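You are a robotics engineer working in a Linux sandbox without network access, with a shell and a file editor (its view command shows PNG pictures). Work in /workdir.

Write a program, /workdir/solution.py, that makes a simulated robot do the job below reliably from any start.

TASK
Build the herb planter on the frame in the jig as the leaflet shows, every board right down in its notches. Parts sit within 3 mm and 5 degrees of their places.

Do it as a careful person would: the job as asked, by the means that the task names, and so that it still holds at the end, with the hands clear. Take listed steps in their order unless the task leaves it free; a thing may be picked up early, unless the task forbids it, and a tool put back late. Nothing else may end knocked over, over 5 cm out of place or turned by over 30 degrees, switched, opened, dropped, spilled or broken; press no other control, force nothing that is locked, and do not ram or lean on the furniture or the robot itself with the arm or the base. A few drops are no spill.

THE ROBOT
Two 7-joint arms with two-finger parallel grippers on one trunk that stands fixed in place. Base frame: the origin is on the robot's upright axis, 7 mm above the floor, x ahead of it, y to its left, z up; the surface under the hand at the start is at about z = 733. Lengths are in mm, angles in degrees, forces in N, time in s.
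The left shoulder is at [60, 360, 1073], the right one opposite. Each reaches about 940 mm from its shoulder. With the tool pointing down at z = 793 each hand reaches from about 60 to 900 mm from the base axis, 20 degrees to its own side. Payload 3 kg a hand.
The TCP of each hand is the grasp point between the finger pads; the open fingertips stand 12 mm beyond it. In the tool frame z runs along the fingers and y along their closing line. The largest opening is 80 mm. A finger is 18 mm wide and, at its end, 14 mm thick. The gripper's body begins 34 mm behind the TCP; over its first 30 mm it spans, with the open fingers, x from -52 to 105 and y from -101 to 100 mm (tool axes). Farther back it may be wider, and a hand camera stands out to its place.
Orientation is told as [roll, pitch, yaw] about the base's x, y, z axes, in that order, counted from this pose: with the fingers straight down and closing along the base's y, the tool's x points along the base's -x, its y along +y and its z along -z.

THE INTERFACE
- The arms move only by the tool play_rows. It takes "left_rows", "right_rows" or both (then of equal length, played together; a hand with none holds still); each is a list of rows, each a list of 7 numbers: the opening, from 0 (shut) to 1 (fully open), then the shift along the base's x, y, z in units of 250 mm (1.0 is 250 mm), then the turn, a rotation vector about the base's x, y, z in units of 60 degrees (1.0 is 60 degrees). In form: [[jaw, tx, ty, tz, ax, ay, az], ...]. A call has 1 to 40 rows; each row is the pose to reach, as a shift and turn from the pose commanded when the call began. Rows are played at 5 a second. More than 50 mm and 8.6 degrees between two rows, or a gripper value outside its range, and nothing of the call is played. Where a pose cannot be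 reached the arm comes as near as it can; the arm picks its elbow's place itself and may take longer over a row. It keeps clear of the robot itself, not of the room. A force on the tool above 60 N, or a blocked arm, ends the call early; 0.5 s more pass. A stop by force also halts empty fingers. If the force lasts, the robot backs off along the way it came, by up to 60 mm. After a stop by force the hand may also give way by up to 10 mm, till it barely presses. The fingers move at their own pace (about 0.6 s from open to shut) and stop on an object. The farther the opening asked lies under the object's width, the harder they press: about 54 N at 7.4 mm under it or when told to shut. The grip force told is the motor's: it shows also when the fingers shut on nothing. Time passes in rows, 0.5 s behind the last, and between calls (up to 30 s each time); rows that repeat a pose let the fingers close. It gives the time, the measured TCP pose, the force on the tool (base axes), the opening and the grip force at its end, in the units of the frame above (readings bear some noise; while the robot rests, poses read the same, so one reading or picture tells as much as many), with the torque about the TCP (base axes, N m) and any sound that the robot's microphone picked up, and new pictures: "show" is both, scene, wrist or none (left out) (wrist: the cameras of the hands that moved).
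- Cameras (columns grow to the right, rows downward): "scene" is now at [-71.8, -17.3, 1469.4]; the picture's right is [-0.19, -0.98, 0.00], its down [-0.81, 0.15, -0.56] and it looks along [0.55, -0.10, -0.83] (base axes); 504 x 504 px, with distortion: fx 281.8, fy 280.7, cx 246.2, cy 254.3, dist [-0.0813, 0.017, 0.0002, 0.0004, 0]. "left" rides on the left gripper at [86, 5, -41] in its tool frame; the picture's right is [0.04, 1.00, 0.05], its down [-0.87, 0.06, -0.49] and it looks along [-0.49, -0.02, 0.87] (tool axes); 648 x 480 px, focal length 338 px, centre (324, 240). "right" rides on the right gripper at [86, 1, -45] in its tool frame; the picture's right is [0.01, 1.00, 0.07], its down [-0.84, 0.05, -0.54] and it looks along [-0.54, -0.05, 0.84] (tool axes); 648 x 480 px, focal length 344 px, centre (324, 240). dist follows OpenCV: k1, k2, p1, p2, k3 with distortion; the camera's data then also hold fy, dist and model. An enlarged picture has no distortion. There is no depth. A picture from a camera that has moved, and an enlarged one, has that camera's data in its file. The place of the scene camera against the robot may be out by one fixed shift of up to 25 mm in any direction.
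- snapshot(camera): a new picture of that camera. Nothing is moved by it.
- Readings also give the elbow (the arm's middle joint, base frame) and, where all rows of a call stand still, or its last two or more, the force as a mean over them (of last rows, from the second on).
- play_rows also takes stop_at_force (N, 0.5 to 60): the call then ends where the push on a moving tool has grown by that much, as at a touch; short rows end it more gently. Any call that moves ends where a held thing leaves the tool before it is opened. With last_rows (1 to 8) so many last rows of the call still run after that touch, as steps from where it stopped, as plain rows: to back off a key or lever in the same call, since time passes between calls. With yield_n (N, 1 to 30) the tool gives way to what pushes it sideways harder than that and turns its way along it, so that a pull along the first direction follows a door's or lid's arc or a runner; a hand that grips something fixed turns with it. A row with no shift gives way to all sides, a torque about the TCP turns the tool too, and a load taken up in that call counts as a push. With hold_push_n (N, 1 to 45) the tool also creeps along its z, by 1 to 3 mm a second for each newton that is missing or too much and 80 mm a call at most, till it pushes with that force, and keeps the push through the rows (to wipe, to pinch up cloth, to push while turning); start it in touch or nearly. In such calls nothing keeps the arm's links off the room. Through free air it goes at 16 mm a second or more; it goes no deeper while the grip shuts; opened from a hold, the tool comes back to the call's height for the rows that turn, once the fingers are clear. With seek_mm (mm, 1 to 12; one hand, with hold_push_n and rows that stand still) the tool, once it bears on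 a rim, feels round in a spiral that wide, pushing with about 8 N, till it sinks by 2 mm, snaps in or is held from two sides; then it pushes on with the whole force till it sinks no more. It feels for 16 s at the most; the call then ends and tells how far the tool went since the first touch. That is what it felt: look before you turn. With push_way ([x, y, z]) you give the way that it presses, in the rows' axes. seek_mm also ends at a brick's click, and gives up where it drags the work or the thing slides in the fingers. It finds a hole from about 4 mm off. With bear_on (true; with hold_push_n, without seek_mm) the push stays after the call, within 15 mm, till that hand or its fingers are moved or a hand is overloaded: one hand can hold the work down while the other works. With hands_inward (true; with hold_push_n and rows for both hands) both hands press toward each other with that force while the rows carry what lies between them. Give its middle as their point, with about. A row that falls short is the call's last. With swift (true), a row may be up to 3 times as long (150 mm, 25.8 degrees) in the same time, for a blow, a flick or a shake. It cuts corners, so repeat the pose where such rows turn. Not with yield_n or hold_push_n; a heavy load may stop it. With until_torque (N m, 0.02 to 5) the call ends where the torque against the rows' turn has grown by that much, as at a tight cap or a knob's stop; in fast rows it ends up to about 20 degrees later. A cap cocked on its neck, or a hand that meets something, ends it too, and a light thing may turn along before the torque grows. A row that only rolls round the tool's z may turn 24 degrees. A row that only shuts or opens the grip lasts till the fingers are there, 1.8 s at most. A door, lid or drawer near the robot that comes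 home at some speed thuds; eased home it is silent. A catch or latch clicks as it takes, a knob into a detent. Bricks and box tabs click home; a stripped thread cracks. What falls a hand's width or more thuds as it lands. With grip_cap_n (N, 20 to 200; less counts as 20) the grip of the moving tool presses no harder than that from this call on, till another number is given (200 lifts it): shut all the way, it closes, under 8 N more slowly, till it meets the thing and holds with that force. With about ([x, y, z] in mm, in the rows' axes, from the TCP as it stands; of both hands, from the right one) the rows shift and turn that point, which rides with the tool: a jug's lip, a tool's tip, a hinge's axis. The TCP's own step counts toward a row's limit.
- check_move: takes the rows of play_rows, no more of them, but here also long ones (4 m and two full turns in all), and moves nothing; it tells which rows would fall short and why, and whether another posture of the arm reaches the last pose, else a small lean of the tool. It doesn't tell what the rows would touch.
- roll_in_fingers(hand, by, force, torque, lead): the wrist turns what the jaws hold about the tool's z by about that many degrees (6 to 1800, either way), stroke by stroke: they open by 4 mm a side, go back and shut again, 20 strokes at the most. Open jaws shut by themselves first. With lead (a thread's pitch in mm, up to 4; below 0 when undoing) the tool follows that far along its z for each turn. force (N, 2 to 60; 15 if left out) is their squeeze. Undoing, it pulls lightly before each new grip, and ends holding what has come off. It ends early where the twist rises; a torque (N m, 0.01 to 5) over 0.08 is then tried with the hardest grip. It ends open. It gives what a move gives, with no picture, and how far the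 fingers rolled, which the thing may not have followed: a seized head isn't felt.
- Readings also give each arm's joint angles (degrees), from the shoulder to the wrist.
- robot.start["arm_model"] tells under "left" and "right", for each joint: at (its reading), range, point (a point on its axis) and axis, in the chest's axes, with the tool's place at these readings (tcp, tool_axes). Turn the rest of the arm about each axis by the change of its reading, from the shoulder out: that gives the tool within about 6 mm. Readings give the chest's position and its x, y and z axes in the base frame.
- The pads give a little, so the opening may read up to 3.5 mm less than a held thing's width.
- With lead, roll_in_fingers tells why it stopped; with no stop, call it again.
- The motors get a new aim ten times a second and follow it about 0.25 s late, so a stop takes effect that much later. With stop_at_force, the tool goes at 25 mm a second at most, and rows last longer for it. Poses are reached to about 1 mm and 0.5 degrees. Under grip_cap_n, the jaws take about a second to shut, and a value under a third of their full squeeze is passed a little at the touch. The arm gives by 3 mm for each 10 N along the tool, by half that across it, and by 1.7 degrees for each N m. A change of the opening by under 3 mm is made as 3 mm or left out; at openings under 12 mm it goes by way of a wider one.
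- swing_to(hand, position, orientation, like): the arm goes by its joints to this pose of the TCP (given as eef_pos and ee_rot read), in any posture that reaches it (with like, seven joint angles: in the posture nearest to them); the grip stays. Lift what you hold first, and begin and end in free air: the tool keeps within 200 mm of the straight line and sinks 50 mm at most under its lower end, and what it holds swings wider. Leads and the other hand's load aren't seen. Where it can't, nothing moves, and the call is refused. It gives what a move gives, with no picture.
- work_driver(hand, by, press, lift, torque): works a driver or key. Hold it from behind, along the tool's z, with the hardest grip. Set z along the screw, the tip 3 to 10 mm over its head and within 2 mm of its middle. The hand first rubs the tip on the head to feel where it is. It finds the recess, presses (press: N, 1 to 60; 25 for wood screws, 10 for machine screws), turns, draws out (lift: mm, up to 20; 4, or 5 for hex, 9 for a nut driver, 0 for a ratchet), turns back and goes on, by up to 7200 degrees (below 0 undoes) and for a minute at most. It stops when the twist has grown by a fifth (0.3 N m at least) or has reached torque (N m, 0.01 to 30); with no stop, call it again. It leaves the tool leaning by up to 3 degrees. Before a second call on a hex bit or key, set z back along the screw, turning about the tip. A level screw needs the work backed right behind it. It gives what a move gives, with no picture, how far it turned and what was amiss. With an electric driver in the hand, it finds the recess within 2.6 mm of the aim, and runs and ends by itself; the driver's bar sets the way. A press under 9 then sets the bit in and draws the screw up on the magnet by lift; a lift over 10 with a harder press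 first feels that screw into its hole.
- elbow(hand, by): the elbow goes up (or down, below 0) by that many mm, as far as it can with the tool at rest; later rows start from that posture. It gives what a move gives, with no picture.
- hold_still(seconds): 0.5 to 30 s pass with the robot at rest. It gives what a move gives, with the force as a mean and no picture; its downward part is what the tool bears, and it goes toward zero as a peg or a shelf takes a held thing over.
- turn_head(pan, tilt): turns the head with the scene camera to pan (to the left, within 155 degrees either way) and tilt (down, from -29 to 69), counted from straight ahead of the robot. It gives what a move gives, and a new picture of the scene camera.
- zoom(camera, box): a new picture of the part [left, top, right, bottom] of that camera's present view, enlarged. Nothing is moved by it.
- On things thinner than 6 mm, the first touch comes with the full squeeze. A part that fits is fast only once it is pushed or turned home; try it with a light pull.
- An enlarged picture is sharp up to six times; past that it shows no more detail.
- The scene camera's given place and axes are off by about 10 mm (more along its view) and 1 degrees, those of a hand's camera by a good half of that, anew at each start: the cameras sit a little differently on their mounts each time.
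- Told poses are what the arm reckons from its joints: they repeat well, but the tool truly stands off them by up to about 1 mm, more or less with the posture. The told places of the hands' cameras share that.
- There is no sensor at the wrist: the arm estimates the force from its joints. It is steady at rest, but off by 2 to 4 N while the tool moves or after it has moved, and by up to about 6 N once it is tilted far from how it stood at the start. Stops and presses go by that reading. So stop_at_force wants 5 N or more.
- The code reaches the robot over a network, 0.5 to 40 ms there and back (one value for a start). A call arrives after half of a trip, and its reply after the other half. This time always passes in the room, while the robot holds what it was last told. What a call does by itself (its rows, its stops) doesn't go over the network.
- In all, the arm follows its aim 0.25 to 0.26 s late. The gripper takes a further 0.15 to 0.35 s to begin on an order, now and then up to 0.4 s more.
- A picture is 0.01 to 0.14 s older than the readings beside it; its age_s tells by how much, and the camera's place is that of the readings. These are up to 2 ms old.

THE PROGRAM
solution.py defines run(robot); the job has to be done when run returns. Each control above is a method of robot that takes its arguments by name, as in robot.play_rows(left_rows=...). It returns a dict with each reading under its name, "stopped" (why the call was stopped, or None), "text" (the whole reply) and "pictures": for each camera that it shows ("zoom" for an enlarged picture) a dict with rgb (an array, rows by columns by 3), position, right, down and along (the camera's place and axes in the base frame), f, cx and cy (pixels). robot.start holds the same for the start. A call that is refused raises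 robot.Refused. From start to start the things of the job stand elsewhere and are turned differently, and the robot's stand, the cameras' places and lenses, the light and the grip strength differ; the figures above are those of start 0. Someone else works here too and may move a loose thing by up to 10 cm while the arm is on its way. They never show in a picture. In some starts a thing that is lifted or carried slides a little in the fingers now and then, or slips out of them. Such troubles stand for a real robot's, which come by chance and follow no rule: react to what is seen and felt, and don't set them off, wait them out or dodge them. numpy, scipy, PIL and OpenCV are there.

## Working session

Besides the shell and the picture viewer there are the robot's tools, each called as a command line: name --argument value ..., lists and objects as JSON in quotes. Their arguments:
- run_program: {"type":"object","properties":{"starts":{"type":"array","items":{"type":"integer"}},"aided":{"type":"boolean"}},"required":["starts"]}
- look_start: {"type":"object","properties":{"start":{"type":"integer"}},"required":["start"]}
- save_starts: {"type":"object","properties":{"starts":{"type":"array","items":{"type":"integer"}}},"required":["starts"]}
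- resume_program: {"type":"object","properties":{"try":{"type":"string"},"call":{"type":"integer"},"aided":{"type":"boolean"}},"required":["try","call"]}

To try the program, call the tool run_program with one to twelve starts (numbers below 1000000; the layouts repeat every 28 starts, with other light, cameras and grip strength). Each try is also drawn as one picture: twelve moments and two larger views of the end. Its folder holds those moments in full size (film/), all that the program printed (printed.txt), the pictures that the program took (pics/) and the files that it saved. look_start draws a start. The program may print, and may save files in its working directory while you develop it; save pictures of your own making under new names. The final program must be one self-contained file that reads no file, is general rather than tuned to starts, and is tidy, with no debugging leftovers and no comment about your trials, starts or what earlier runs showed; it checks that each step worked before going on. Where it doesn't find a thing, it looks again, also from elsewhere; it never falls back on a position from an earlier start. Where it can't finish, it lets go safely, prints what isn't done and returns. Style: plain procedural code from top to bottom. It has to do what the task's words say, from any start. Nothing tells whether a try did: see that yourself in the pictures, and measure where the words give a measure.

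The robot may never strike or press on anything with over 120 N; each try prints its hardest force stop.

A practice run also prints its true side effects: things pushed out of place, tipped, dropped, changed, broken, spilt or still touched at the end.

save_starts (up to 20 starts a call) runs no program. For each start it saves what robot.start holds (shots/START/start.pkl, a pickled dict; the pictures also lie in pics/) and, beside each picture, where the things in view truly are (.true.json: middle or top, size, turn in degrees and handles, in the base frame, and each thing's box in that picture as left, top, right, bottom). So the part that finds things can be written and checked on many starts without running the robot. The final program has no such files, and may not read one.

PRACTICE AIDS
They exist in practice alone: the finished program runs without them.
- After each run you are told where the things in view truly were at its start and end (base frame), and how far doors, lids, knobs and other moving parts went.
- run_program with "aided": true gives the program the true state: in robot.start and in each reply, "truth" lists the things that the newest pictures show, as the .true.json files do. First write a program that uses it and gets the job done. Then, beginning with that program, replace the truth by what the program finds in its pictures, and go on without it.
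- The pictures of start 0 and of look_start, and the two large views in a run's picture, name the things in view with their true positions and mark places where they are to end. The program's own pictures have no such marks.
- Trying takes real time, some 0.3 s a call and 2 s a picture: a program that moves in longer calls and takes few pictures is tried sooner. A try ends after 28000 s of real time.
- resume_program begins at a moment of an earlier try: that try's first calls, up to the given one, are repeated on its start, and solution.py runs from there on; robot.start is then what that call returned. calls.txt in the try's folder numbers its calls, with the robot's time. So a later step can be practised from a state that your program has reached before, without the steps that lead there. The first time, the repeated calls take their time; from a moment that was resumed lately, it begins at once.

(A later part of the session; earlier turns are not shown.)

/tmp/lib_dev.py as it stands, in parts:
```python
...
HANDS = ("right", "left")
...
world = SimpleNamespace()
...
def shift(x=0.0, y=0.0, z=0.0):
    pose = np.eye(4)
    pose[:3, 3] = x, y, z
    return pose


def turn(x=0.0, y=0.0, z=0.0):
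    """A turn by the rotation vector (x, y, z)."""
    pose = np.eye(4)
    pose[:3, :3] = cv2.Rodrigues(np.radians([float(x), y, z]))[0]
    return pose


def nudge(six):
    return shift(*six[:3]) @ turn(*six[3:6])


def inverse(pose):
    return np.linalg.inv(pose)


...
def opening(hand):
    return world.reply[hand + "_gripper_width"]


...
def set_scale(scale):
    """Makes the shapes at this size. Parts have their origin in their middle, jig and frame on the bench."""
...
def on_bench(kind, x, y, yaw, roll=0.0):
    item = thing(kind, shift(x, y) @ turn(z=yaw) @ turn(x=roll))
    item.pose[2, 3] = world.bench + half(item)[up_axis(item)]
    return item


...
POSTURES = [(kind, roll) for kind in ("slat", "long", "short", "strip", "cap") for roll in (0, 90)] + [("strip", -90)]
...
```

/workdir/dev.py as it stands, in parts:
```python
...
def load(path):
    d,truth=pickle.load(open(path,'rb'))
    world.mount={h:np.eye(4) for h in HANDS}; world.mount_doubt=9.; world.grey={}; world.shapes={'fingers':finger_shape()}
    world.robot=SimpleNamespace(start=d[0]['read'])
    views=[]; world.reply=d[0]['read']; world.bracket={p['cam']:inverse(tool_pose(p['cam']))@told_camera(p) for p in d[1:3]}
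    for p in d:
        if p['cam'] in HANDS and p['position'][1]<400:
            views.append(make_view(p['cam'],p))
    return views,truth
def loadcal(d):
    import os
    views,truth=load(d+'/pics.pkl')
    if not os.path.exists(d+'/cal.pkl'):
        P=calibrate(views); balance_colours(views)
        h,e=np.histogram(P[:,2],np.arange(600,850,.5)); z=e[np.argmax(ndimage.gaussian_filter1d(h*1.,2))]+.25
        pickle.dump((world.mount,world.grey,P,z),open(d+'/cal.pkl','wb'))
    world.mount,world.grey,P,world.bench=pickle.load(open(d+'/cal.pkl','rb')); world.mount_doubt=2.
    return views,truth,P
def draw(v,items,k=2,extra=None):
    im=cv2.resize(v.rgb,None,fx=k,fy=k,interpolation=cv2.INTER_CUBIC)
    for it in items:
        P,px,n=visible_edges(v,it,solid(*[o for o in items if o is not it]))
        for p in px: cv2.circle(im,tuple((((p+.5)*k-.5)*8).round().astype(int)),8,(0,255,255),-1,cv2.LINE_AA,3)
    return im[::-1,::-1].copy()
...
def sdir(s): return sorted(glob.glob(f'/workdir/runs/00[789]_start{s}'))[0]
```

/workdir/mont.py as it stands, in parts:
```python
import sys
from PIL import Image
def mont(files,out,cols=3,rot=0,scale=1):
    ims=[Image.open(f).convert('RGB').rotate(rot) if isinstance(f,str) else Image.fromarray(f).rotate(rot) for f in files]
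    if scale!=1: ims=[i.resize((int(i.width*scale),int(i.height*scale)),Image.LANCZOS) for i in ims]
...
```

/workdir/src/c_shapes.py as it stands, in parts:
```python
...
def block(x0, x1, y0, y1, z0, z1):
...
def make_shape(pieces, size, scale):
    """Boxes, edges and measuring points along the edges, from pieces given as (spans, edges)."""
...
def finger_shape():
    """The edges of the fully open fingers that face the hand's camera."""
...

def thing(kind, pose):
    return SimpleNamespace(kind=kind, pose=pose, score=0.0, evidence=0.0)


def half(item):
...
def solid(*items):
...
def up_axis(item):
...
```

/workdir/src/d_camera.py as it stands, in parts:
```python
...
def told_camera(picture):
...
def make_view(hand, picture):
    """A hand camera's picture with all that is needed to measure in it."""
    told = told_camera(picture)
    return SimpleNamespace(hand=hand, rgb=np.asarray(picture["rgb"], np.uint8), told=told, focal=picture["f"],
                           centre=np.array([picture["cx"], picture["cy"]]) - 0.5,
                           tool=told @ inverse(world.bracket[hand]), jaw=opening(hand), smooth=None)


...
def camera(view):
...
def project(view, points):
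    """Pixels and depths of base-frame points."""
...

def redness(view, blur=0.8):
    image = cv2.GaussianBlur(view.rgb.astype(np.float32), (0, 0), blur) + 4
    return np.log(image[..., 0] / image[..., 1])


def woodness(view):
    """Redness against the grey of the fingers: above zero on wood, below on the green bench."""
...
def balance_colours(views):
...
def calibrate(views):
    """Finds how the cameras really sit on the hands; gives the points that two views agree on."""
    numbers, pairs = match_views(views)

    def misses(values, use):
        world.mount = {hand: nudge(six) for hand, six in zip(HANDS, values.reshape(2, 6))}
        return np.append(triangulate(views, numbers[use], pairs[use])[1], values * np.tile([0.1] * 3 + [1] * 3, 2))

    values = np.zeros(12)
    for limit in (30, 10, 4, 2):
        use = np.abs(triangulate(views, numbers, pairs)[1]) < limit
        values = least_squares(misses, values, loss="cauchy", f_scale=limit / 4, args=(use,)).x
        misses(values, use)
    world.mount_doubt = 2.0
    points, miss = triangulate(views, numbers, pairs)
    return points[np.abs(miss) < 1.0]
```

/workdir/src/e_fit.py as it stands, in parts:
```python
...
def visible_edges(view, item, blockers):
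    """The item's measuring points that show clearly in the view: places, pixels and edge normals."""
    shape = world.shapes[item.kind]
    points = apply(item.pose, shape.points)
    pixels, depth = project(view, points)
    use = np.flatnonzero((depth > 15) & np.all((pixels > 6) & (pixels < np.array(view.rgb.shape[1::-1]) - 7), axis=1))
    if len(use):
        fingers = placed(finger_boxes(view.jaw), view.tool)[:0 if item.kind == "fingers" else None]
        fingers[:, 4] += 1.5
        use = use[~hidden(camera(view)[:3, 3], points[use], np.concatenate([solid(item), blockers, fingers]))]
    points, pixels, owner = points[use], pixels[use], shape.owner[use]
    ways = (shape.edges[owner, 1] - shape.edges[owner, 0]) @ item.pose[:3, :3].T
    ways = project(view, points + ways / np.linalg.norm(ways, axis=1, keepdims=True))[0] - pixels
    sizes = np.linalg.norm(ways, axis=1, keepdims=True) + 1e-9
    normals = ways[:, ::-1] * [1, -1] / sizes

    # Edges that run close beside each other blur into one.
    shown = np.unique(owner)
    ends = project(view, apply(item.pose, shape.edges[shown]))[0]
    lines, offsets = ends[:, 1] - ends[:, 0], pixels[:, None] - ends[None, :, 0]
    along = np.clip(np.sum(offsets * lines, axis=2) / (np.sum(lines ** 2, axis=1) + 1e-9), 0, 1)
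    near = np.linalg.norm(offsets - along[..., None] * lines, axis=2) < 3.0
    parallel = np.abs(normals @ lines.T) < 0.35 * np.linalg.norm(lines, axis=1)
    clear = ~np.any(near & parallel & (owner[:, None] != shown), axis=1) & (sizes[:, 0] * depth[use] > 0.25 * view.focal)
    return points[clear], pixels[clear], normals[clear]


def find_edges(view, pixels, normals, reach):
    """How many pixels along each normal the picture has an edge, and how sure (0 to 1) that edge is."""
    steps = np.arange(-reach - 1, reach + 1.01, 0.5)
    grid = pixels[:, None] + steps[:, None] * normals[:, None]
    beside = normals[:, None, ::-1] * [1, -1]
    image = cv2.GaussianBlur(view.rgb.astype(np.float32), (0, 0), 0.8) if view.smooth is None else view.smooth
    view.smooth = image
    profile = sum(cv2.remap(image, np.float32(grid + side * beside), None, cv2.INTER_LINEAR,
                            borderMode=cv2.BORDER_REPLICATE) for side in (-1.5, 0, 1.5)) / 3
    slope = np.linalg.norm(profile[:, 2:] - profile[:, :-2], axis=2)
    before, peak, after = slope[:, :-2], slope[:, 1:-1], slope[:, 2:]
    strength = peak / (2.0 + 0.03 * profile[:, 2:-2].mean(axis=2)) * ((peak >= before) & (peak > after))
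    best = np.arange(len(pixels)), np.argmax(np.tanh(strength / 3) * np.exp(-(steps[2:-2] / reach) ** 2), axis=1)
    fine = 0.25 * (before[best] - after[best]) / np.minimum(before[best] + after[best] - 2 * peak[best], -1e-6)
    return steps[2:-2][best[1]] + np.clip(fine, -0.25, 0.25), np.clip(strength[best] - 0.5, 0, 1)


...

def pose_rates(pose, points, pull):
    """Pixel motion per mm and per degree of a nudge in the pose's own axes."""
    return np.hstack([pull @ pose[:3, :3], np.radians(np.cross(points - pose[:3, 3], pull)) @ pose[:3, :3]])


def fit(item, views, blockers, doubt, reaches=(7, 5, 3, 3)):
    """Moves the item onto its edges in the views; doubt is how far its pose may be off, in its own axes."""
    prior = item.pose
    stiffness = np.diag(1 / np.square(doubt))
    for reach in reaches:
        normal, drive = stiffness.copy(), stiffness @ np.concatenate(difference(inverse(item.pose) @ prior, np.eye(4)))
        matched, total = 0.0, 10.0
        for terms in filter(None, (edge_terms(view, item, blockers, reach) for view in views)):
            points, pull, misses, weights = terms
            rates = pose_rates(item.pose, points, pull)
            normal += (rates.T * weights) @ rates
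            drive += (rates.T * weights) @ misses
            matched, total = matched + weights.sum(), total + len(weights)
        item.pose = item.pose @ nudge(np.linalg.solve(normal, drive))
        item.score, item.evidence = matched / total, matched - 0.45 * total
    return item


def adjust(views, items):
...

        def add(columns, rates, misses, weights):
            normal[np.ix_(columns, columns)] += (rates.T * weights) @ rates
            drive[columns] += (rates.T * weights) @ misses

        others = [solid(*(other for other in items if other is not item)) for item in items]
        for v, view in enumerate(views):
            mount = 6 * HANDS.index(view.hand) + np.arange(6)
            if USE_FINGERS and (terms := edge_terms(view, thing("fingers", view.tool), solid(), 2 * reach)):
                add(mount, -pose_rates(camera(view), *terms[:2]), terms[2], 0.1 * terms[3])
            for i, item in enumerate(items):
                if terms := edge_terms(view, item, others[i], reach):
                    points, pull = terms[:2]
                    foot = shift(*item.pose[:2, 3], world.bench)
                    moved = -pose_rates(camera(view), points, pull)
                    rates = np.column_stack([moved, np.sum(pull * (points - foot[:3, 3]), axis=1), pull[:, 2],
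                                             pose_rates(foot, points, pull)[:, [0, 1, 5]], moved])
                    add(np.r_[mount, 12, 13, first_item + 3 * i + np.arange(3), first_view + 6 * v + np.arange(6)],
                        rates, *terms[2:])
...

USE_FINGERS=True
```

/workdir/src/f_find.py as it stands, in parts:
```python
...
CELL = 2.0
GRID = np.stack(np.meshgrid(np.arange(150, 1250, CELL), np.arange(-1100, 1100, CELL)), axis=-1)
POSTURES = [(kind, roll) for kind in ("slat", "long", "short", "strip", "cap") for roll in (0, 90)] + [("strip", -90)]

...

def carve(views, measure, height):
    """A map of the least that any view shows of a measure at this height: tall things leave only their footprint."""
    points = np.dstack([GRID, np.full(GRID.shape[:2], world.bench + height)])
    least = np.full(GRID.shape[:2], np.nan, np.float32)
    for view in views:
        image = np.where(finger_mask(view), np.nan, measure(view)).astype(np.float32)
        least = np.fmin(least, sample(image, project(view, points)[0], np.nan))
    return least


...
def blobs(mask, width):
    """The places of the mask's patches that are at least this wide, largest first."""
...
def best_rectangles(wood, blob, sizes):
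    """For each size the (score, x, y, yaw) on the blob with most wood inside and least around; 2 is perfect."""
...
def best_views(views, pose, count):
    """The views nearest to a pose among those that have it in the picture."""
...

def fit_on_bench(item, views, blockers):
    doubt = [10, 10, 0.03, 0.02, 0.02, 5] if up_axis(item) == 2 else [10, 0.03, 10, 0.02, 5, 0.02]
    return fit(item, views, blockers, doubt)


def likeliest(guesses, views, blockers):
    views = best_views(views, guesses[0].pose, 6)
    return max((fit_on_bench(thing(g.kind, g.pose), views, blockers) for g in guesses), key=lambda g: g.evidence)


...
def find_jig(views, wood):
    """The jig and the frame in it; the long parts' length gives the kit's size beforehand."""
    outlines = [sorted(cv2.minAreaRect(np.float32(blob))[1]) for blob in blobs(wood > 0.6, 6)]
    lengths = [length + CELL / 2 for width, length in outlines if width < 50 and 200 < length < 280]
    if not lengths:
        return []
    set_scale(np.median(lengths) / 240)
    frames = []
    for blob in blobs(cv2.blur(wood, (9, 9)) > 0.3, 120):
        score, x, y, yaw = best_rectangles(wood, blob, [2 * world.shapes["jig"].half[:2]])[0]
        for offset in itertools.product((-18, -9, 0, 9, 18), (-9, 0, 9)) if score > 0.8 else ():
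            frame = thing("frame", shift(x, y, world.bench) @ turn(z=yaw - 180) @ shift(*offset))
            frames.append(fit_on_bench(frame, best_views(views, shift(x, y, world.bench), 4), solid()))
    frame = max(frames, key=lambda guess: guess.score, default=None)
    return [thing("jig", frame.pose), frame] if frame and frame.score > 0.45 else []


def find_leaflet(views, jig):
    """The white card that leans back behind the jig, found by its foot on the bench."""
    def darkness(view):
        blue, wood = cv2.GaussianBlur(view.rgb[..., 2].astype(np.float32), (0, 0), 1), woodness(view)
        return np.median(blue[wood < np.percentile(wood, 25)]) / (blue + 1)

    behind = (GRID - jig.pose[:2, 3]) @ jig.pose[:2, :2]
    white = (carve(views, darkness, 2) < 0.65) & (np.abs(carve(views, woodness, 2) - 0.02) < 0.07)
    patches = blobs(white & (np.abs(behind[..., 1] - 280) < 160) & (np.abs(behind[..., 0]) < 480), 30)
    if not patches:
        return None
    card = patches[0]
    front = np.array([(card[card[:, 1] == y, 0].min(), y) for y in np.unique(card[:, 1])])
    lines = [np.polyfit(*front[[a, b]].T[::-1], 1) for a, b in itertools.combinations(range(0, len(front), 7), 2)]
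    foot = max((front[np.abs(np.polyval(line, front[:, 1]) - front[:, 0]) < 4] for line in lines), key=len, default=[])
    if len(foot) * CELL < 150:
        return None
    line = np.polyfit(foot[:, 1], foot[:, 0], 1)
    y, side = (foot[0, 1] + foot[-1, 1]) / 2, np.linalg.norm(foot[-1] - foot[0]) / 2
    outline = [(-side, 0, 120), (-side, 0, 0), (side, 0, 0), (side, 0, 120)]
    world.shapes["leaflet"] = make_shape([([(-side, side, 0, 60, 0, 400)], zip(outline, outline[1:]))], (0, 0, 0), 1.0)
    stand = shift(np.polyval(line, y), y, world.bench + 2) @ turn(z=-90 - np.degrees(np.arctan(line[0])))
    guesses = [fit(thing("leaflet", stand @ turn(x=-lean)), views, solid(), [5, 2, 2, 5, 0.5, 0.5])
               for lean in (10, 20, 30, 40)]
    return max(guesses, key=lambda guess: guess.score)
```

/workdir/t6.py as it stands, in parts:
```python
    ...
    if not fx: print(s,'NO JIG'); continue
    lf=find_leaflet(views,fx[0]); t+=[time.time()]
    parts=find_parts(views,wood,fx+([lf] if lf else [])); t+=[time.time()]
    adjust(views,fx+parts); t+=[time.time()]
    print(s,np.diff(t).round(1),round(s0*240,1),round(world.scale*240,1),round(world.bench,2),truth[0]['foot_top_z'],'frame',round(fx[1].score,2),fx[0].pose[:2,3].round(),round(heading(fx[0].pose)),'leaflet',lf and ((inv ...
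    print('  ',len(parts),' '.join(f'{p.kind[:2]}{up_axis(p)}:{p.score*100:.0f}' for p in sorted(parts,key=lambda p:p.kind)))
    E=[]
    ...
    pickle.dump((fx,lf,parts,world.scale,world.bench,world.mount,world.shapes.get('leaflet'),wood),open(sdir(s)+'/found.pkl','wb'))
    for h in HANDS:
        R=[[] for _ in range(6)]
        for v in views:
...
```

View /tmp/m.png

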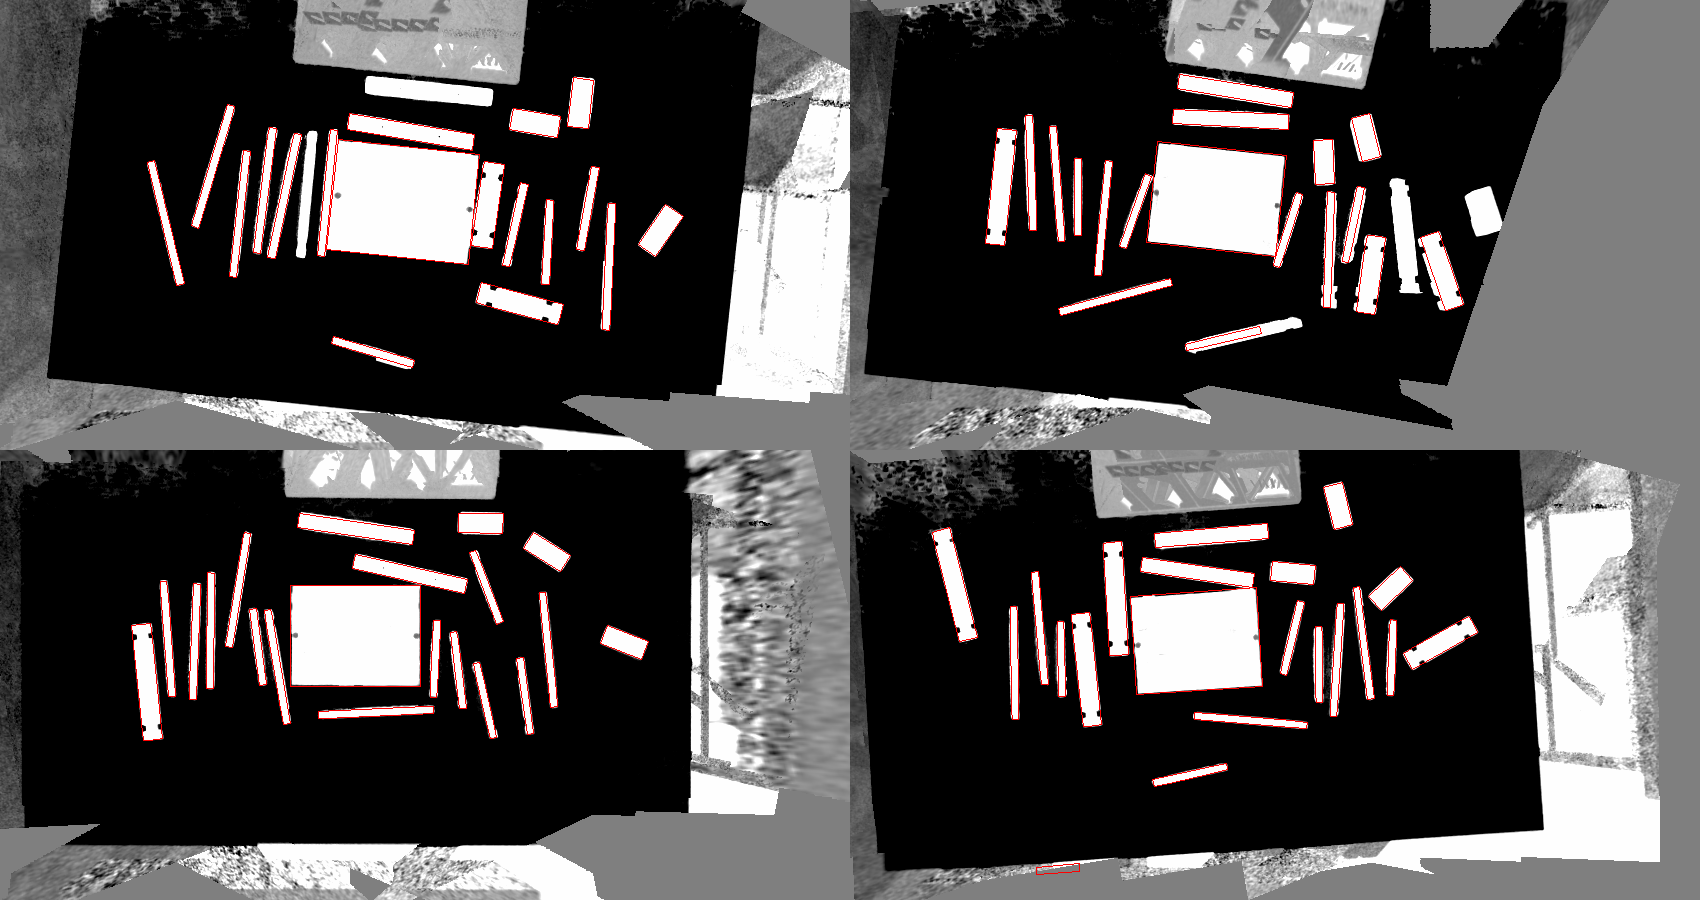

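```bash
cd /workdir && python - <<'E'
p='src/c_shapes.py'; s=open(p).read()
a=s.index('FING=['); b=s.index('def thing(')
s=s[:a]+s[b:]
open(p,'w').write(s)

p='src/e_fit.py'; s=open(p).read()
s=s.replace('[:0 if item.kind == "fingers" else None]','')
a=s.index('            if USE_FINGERS'); b=s.index('            for i, item in enumerate(items):')
s=s[:a]+s[b:]
s=s.replace("\nUSE_FINGERS=True\n","").replace("\nUSE_FINGERS=True","")
a=s.index('def find_edges'); b=s.index('def pose_rates')
s=s[:a]+'''def edge_strength(view, pixels, normals, reach):
    """How strongly the colour changes along each normal, at every half pixel within reach."""
    grid = pixels[:, None] + np.arange(-reach - 0.5, reach + 0.6, 0.5)[:, None] * normals[:, None]
    beside = normals[:, None, ::-1] * [1, -1]
    profile = sum(cv2.remap(view.smooth, np.float32(grid + side * beside), None, cv2.INTER_LINEAR,
                            borderMode=cv2.BORDER_REPLICATE) for side in (-1.5, 0, 1.5)) / 3
    return np.linalg.norm(profile[:, 2:] - profile[:, :-2], axis=2) / (2.0 + 0.03 * profile[:, 1:-1].mean(axis=2))


def find_edges(view, pixels, normals, reach):
    """How many pixels along each normal the picture has an edge, and how sure (0 to 1) that edge is."""
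    steps = np.arange(-reach, reach + 0.1, 0.5)
    strength = edge_strength(view, pixels, normals, reach + 0.5)
    before, peak, after = strength[:, :-2], strength[:, 1:-1], strength[:, 2:]
    strength = peak * ((peak >= before) & (peak > after))
    best = np.arange(len(pixels)), np.argmax(np.tanh(strength / 3) * np.exp(-(steps / reach) ** 2), axis=1)
    fine = 0.25 * (before[best] - after[best]) / np.minimum(before[best] + after[best] - 2 * peak[best], -1e-6)
    return steps[best[1]] + np.clip(fine, -0.25, 0.25), np.clip(strength[best] - 0.5, 0, 1)


def pulls(view, points, pixels, normals):
    """How many pixels each point moves along its normal, per mm along the base's axes."""
    depth = project(view, points)[1][:, None]
    pull = np.column_stack([normals * view.focal, -np.sum(normals * (pixels - view.centre), axis=1)]) / depth
    return pull @ camera(view)[:3, :3].T


def edge_terms(view, item, blockers, reach):
    """Points, their pulls, their distances to the picture's edges, and weights; or None."""
    points, pixels, normals = visible_edges(view, item, blockers)
    if len(points) < 4:
        return None
    misses, sure = find_edges(view, pixels, normals, reach)
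    return points, pulls(view, points, pixels, normals), misses, sure / (1 + (misses / (0.3 * reach)) ** 2)


'''+s[b:]
a=s.index('def fit(')
s=s[:a]+'''def search(item, views, blockers, span):
    """Moves the item, within the span along and about its own axes, to where most of its edges show."""
    trials = np.array(list(itertools.product(*(np.linspace(-s, s, 15) if s else [0] for s in span))), np.float32)
    votes = -1e-3 * np.linalg.norm(trials, axis=1)
    for view in views:
        points, pixels, normals = visible_edges(view, item, blockers)
        if len(points) >= 4:
            offsets = 2 * np.float32(pose_rates(item.pose, points, pulls(view, points, pixels, normals))) @ trials.T
            reach = int(offsets.max() / 2) + 1
            strength = np.tanh(edge_strength(view, pixels, normals, reach) / 3)
            strength = ndimage.maximum_filter1d(strength, int(np.median(offsets.max(axis=1)) / 14) | 1)
            votes += np.take_along_axis(strength, (offsets + 2 * reach + 0.5).astype(int), axis=1).sum(axis=0)
    item.pose = item.pose @ nudge(trials[np.argmax(votes)])
    return item


'''+s[a:]
open(p,'w').write(s)

p='src/d_camera.py'; s=open(p).read()
s=s.replace('''    told = told_camera(picture)
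    return SimpleNamespace(hand=hand, rgb=np.asarray(picture["rgb"], np.uint8), told=told, focal=picture["f"],
                           centre=np.array([picture["cx"], picture["cy"]]) - 0.5,
                           tool=told @ inverse(world.bracket[hand]), jaw=opening(hand), smooth=None)''','''    told, rgb = told_camera(picture), np.asarray(picture["rgb"], np.uint8)
    return SimpleNamespace(hand=hand, rgb=rgb, smooth=cv2.GaussianBlur(np.float32(rgb), (0, 0), 0.8), told=told,
                           focal=picture["f"], centre=np.array([picture["cx"], picture["cy"]]) - 0.5,
                           tool=told @ inverse(world.bracket[hand]), jaw=opening(hand))''')
s=s.replace('''def redness(view, blur=0.8):
    image = cv2.GaussianBlur(view.rgb.astype(np.float32), (0, 0), blur) + 4
    return np.log(image[..., 0] / image[..., 1])''','''def redness(view):
    return np.log((view.smooth[..., 0] + 4) / (view.smooth[..., 1] + 4))''')
s=s.replace('"""Finds how the cameras really sit on the hands; gives the points that two views agree on."""','"""Finds how the cameras really sit on the hands, and the height at which most features lie: the bench."""')
s=s.replace('''    return points[np.abs(miss) < 1.0]''','''    counts, heights = np.histogram(points[np.abs(miss) < 1.0, 2], np.arange(600, 900, 0.5))
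    world.bench = heights[np.argmax(ndimage.gaussian_filter1d(np.float64(counts), 2))] + 0.25''')
open(p,'w').write(s)

p='src/f_find.py'; s=open(p).read()
a=s.index('def fit_on_bench'); b=s.index('def likeliest')
s=s[:a]+'''def fit_on_bench(item, views, blockers, span=8.0):
    free = np.array([1, 1, 0, 0, 0, 0.5] if up_axis(item) == 2 else [1, 0, 1, 0, 0.5, 0])
    return fit(search(item, views, blockers, free * span), views, blockers, free * 5 + 0.02)


'''+s[b:]
a=s.index('    frames = []\n'); b=s.index('    frame = max(frames')
s=s[:a]+'''    frames = []
    for blob in blobs(cv2.blur(wood, (9, 9)) > 0.3, 120):
        score, x, y, yaw = best_rectangles(wood, blob, [2 * world.shapes["jig"].half[:2]])[0]
        for offset in itertools.product((-14, 0, 14), repeat=2) if score > 0.8 else ():
            frame = thing("frame", shift(x, y, world.bench) @ turn(z=yaw - 180) @ shift(*offset))
            frames.append(fit_on_bench(frame, best_views(views, shift(x, y, world.bench), 4), solid()))
'''+s[b:]
s=s.replace("lengths = [length + CELL / 2 for","lengths = [length - CELL for")
a=s.index('def find_leaflet')
s=s[:a]+'''def find_leaflet(views, jig):
    """The white card that leans back behind the jig, found by its foot on the bench."""
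    def darkness(view):
        blue, wood = view.smooth[..., 2], woodness(view)
        return np.median(blue[wood < np.percentile(wood, 25)]) / (blue + 1)

    white = (carve(views, darkness, 2) < 0.7) & (np.abs(carve(views, woodness, 2) - 0.03) < 0.08)
    for card in blobs(white & around(jig, -480, 480, 120, 440), 10)[:1]:
        front = np.array([(card[card[:, 1] == y, 0].min(), y) for y in np.unique(card[:, 1])])
        lines = [np.polyfit(*front[[a, b]].T[::-1], 1) for a, b in itertools.combinations(range(0, len(front), 7), 2)]
        foot = max((front[np.abs(np.polyval(line, front[:, 1]) - front[:, 0]) < 4] for line in lines), key=len, default=[])
        if len(foot) * CELL > 150:
            line = np.polyfit(foot[:, 1], foot[:, 0], 1)
            y, side = (foot[0, 1] + foot[-1, 1]) / 2, np.linalg.norm(foot[-1] - foot[0]) / 2 + 4
            world.shapes["leaflet"] = make_shape([block(-side, side, 0, 60, 0, 400)], (0, 0, 0), 1.0)
            yaw = -90 - np.degrees(np.arctan(line[0]))
            return [thing("leaflet", shift(np.polyval(line, y), y, world.bench + 2) @ turn(z=yaw) @ turn(x=-LEAFLET_LEAN))]
    return []
'''
s=s.replace('''def carve(''','''def around(item, x0, x1, y0, y1):
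    """The map's cells within these bounds in the item's own axes."""
    local = (GRID - item.pose[:2, 3]) @ item.pose[:2, :2]
    return np.all((local > (x0, y0)) & (local < (x1, y1)), axis=2)


def carve(''',1)
s=s.replace('POSTURES =','LEAFLET_LEAN = 29.0\nPOSTURES =')
open(p,'w').write(s)
p='src/e_fit.py'; s=open(p).read()
s=s.replace("reaches=(7, 5, 3, 3)","reaches=(4, 3, 3)")
open(p,'w').write(s)

s=open('dev.py').read()
s=s.replace("{'fingers':finger_shape()}","{}")
s=s.replace("P=calibrate(views); balance_colours(views)","P=None; calibrate(views); balance_colours(views); z=world.bench")
s='\n'.join(l for l in s.split('\n') if 'np.histogram(P' not in l)
s=s.replace("p['position'][1]<400","p['position'][1]<(520 if 'start10' in path else 400)")
open('dev.py','w').write(s)
s=open('t6.py').read()
s=s[:s.index("    for h in HANDS:\n        R=")]
s=s.replace("lf=find_leaflet(views,fx[0]);","lf=(find_leaflet(views,fx[0])+[None])[0]; wood=np.where(around(fx[0],-660,660,-395,420),wood,0);")
s=s.replace("float(round(lf.score,2)),float(np.degrees(np.arccos(lf.pose[2,2])).round(1)),","")
s=s.replace("""print('  ',len(parts),' '.join(f'{p.kind[:2]}{up_axis(p)}:{p.score*100:.0f}' for p in sorted(parts,key=lambda p:p.kind)))""","""print('  ',[sum(p.kind==k for p in parts) for k in ('slat','long','short','strip','cap')],np.sort([p.score for p in parts])[:3],end='')""")
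open('t6.py','w').write(s)
E
cat > all20.sh <<'E'
export OMP_NUM_THREADS=1 OPENBLAS_NUM_THREADS=1
python $1 0 1 2 3 4 5 6 7 8 9 > /tmp/a.txt 2>&1 &
python $1 10 11 12 13 14 15 16 17 18 19 > /tmp/b.txt 2>&1; wait; cat /tmp/a.txt /tmp/b.txt
E
bash all20.sh t6.py
```

```text
0 [ 0.5  1.3  1.1 12.7  1.5] 252.5 253.4 732.02 [733.0, 750.0] frame 0.64 [ 645. -207.] -96 leaflet (array([-22., 260.,   1.]), 0.2, 230)
   [5, 5, 7, 2, 1] [0.56 0.58 0.58]   WRONG long notched board [660.0, -15.0, 754.0] strip [  3.18 -41.16]
   err [-0.43 -0.36] [0.33 0.41] 1.0
1 [ 0.4  1.4  1.  11.5  1.4] 256.4 257.9 730.59 [731.0, 748.0] frame 0.57 [ 663. -195.] -90 leaflet (array([ 27., 272.,   1.]), -0.8, 214)
   [3, 6, 6, 2, 2] [0.75 0.75 0.77]   err [-0.1  -1.13] [0.6  0.46] 1.9
2 [ 0.5  1.5  1.  12.9  1.4] 230.9 231.3 737.27 [737.0, 752.0] frame 0.68 [ 692. -224.] -93 leaflet (array([-54., 267.,   2.]), -0.3, 218)
   [3, 6, 6, 2, 2] [0.72 0.72 0.75]   err [-0.33 -0.22] [0.24 0.33] 0.8
3 [ 0.4  1.2  0.9 11.5  1.4] 229.3 230.9 734.31 [734.0, 749.0] frame 0.51 [ 678. -112.] -90 leaflet (array([ 69., 282.,   1.]), -0.5, 214)
   [3, 6, 6, 2, 2] [0.63 0.63 0.67]   err [ 0.34 -1.11] [0.58 0.52] 1.9
4 [ 0.4  1.1  0.9 12.3  1.4] 231.1 231.5 747.5 [747.0, 763.0] frame 0.68 [ 716. -185.] -100 leaflet (array([ 76., 264.,   2.]), 1.2, 210)
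   [3, 6, 6, 2, 2] [0.77 0.77 0.8 ]   err [-0.59  0.05] [0.28 0.35] 1.4
5 [ 0.4  1.7  0.9 12.   1.2] 236.0 236.6 741.87 [742.0, 758.0] frame 0.7 [ 673. -103.] -97 leaflet (array([ -4., 255.,   1.]), 1.5, 220)
   [3, 6, 6, 2, 2] [0.7  0.71 0.75]   err [-0.31 -0.51] [0.3  0.34] 1.1
6 [ 0.4  1.6  0.9 11.2  1.3] 241.4 242.8 732.31 [732.0, 749.0] frame 0.74 [ 644. -106.] -95 leaflet (array([ 41., 284.,   2.]), -3.3, 200)
   [3, 6, 6, 2, 2] [0.69 0.72 0.75]   err [0.18 0.05] [0.28 0.47] 0.8
7 [ 0.4  1.2  0.9 11.9  1.2] 243.3 242.9 749.79 [749.0, 765.0] frame 0.84 [ 673. -324.] -105 leaflet (array([-22., 273.,   2.]), 3.1, 202)
   [3, 6, 6, 2, 2] [0.75 0.77 0.78]   err [-0.34  0.37] [0.26 0.26] 0.8
8 [ 0.3  0.9  0.6 10.3  0.9] 230.1 230.7 737.84 [738.0, 753.0] frame 0.72 [ 651. -134.] -96 leaflet (array([ 69., 260.,   2.]), -2.2, 205)
   [3, 5, 6, 2, 2] [0.73 0.79 0.8 ]   WRONG long notched board [578.0, -504.0, 757.0] short [-78.18  61.08]
   err [-0.1   0.16] [0.23 0.2 ] 0.5
9 [ 0.4  1.7  0.9 11.2  1.3] 233.4 233.8 734.3 [735.0, 750.0] frame 0.64 [ 660. -195.] -87 leaflet (array([ 13., 270.,   2.]), 3.0, 209)
   [3, 6, 6, 2, 2] [0.6  0.68 0.71]   err [0.53 0.02] [0.56 0.45] 1.4
10 [ 0.5  1.5  0.9 12.1  1.3] 233.9 234.4 732.24 [732.0, 748.0] frame 0.7 [668.  51.] -85 leaflet (array([  8., 289.,   1.]), -1.9, 199)
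   [3, 6, 6, 2, 2] [0.72 0.72 0.73]   err [0.09 0.31] [0.37 0.47] 1.2
11 [ 0.4  1.3  0.9 11.7  1.2] 229.3 229.1 742.83 [742.0, 757.0] frame 0.74 [ 697. -221.] -103 leaflet (array([ 15., 261.,   1.]), -2.2, 222)
   [3, 6, 6, 2, 2] [0.69 0.74 0.75]   err [-0.19  0.32] [0.44 0.31] 0.8
12 [ 0.4  1.7  0.9 13.5  1.2] 230.2 229.9 746.57 [746.0, 762.0] frame 0.77 [673. -93.] -97 leaflet (array([ 60., 261.,   2.]), 3.1, 227)
   [3, 6, 6, 2, 2] [0.68 0.73 0.76]   err [-0.21  0.47] [0.37 0.49] 1.4
13 [ 0.4  1.7  0.9 10.8  1.2] 220.7 221.5 734.18 [734.0, 748.0] frame 0.62 [656. -72.] -91 leaflet (array([-36., 261.,   2.]), -0.8, 228)
   [3, 6, 6, 2, 2] [0.73 0.74 0.74]   err [-0.34  0.13] [0.36 0.28] 0.9
14 [ 0.4  1.2  0.9 12.5  1.4] 230.2 230.4 734.87 [734.0, 750.0] frame 0.81 [ 657. -223.] -90 leaflet (array([-98., 286.,   2.]), 1.7, 200)
   [3, 6, 6, 2, 2] [0.8  0.81 0.82]   err [0.15 0.18] [0.26 0.34] 0.8
15 [ 0.4  1.3  1.  12.1  1.4] 257.1 258.0 748.11 [748.0, 765.0] frame 0.64 [ 690. -123.] -91 leaflet (array([-22., 273.,   2.]), 0.9, 218)
   [3, 6, 6, 2, 2] [0.7  0.71 0.72]   err [-0.49 -0.03] [0.43 0.25] 1.2
16 [ 0.4  1.2  0.9 11.9  1.2] 240.6 240.6 733.44 [733.0, 749.0] frame 0.75 [ 632. -186.] -93 leaflet (array([-44., 265.,   2.]), -1.8, 230)
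   [3, 6, 6, 2, 2] [0.76 0.76 0.76]   err [0.19 0.17] [0.31 0.32] 0.8
17 [ 0.4  1.5  0.9 10.7  1.3] 224.9 225.1 733.52 [734.0, 749.0] frame 0.77 [ 684. -145.] -95 leaflet (array([-11., 265.,   2.]), -2.1, 223)
   [3, 6, 6, 2, 2] [0.74 0.76 0.78]   err [0.08 0.26] [0.25 0.33] 0.8
18 [ 0.4  1.5  0.8 10.7  1.2] 225.2 225.8 745.92 [745.0, 760.0] frame 0.65 [667. -94.] -86 leaflet (array([ 23., 264.,   1.]), 0.4, 207)
   [3, 6, 6, 2, 2] [0.58 0.62 0.69]   err [-1.18 -0.23] [0.27 0.57] 1.6
19 [ 0.4  1.5  0.9 12.1  1.2] 230.5 231.4 731.88 [732.0, 748.0] frame 0.77 [ 693. -113.] -98 leaflet (array([-61., 262.,   2.]), 2.0, 208)
   [3, 6, 6, 2, 2] [0.64 0.65 0.67]   err [0.23 0.06] [0.47 0.54] 1.0
```

```bash
cd /workdir && cat > t8.py <<'E'
from dev import *
s=0
views,truth,P=loadcal(sdir(s))
fx,lf,parts,sc,world.bench,world.mount,ls,wood=pickle.load(open(sdir(s)+'/found.pkl','rb')); set_scale(sc)
for p in parts:
    if p.score<.72: print(p.kind,up_axis(p),p.pose[:3,3],p.score,p.evidence)
th=[t for t in truth if t['centre'][1]==-15][0]; print(th)
it=on_bench('long',660,-15,th['turn_deg'] if 'turn_deg' in th else th['turn'])
vs=best_views(views,it.pose,6)
fit_on_bench(it,vs,solid(*fx)); print(it.score,it.evidence,it.pose[:3,3])
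for b in blobs(wood>.6,6):
    if np.linalg.norm(b.mean(0)-(660,-15))<10:
        print(len(b),np.array(best_rectangles(wood,b,[2 * world.shapes[kind].half[[0, 2 if roll else 1]] for kind, roll in POSTURES])))
mont([draw(v,[it],1) for v in vs],'/tmp/m.png',3)
E
python t8.py
```

```text
slat 2 [ 879.24 -182.23  740.46] 0.579204735604076 54.78280789612822
slat 1 [582.61  -7.24 753.13] 0.5612993549498363 52.64459489127259
short 2 [709.53 -19.48 752.82] 0.5825171255424777 101.9056695421653
{'name': 'long notched board', 'centre': [660.0, -15.0, 754.0], 'size': [253.0, 15.0, 42.0], 'yaw': -5.0, 'tilt': 0, 'foot_top_z': [733.0, 774.0]}Traceback (most recent call last):
  File "/workdir/t8.py", line 8, in <module>
    it=on_bench('long',660,-15,th['turn_deg'] if 'turn_deg' in th else th['turn'])
                                                                       ~~^^^^^^^^
KeyError: 'turn'
```

View /tmp/m.png

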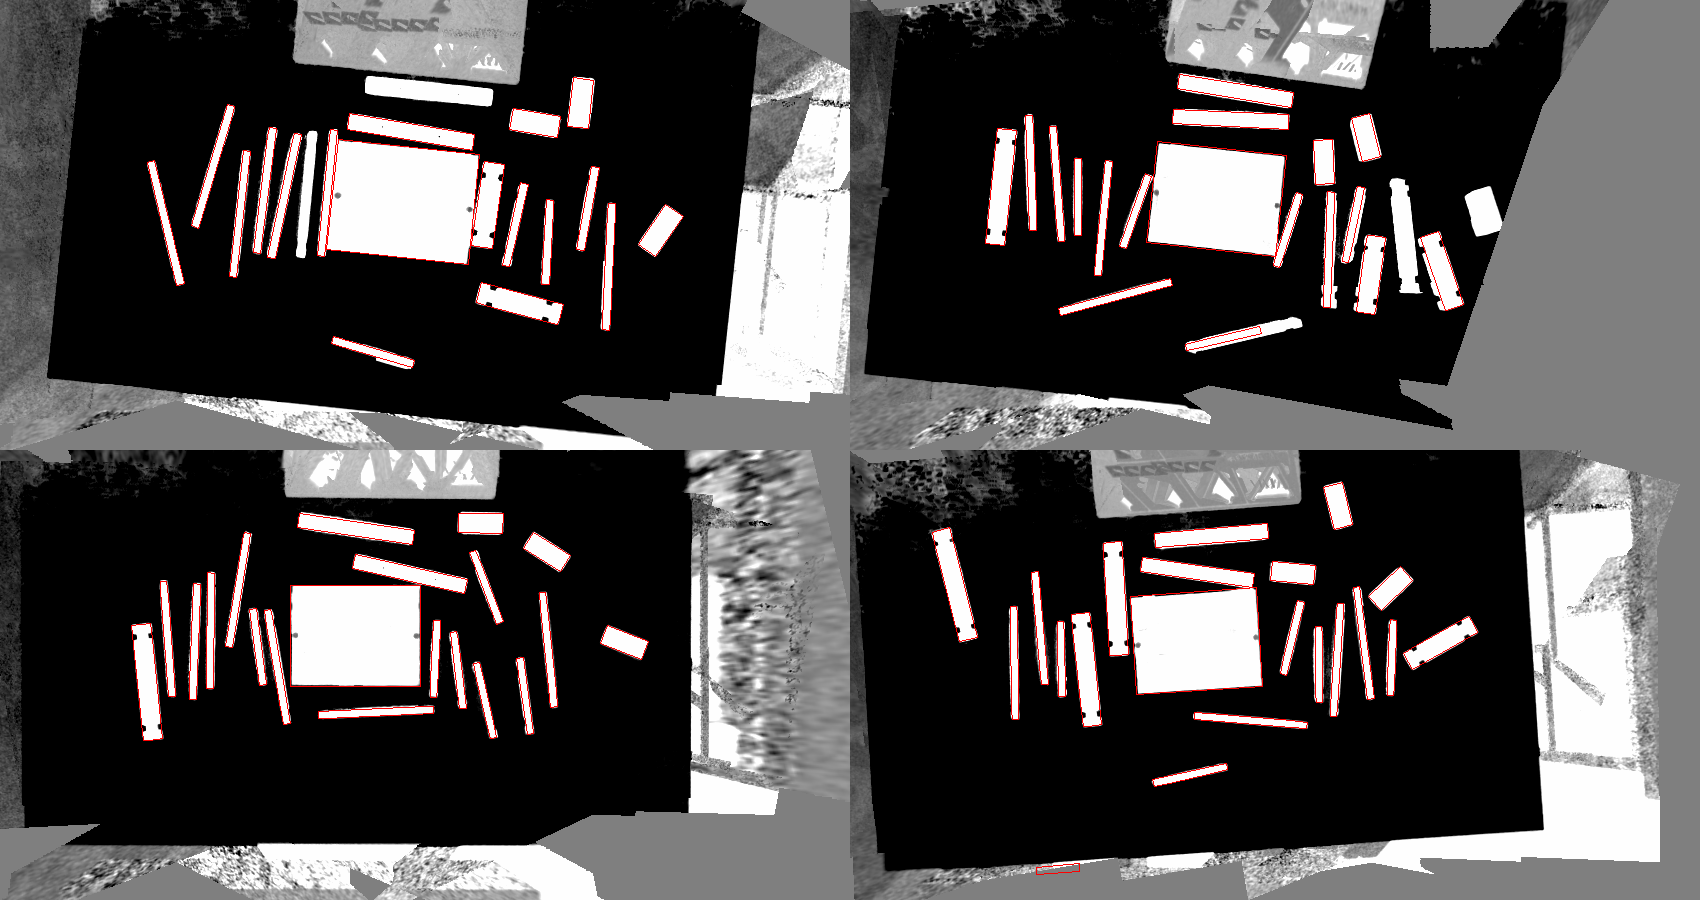

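```bash
cd /workdir && sed -i "s/th\['turn_deg'\] if 'turn_deg' in th else th\['turn'\]/th['yaw']/" t8.py && python t8.py
```

```text
slat 2 [ 879.24 -182.23  740.46] 0.579204735604076 54.78280789612822
slat 1 [582.61  -7.24 753.13] 0.5612993549498363 52.64459489127259
short 2 [709.53 -19.48 752.82] 0.5825171255424777 101.9056695421653
{'name': 'long notched board', 'centre': [660.0, -15.0, 754.0], 'size': [253.0, 15.0, 42.0], 'yaw': -5.0, 'tilt': 0, 'foot_top_z': [733.0, 774.0]}
0.8091642303845631 320.0153292726457 [660.3  -14.92 752.8 ]
1226 [[  0.82 582.87  -1.7  168.  ]
 [  1.44 582.33  -6.56 176.  ]
 [  1.01 659.79 -15.99 174.  ]
 [  0.96 660.   -14.   172.  ]
 [  0.96 617.81 -13.59 174.  ]
 [  0.9  618.64  -6.71 170.  ]
 [  1.01 659.79 -15.99 174.  ]
 [  1.72 660.   -14.   174.  ]
 [  1.37 660.   -14.   174.  ]
 [  1.5  660.   -14.   174.  ]
 [  1.72 660.   -14.   174.  ]]
```

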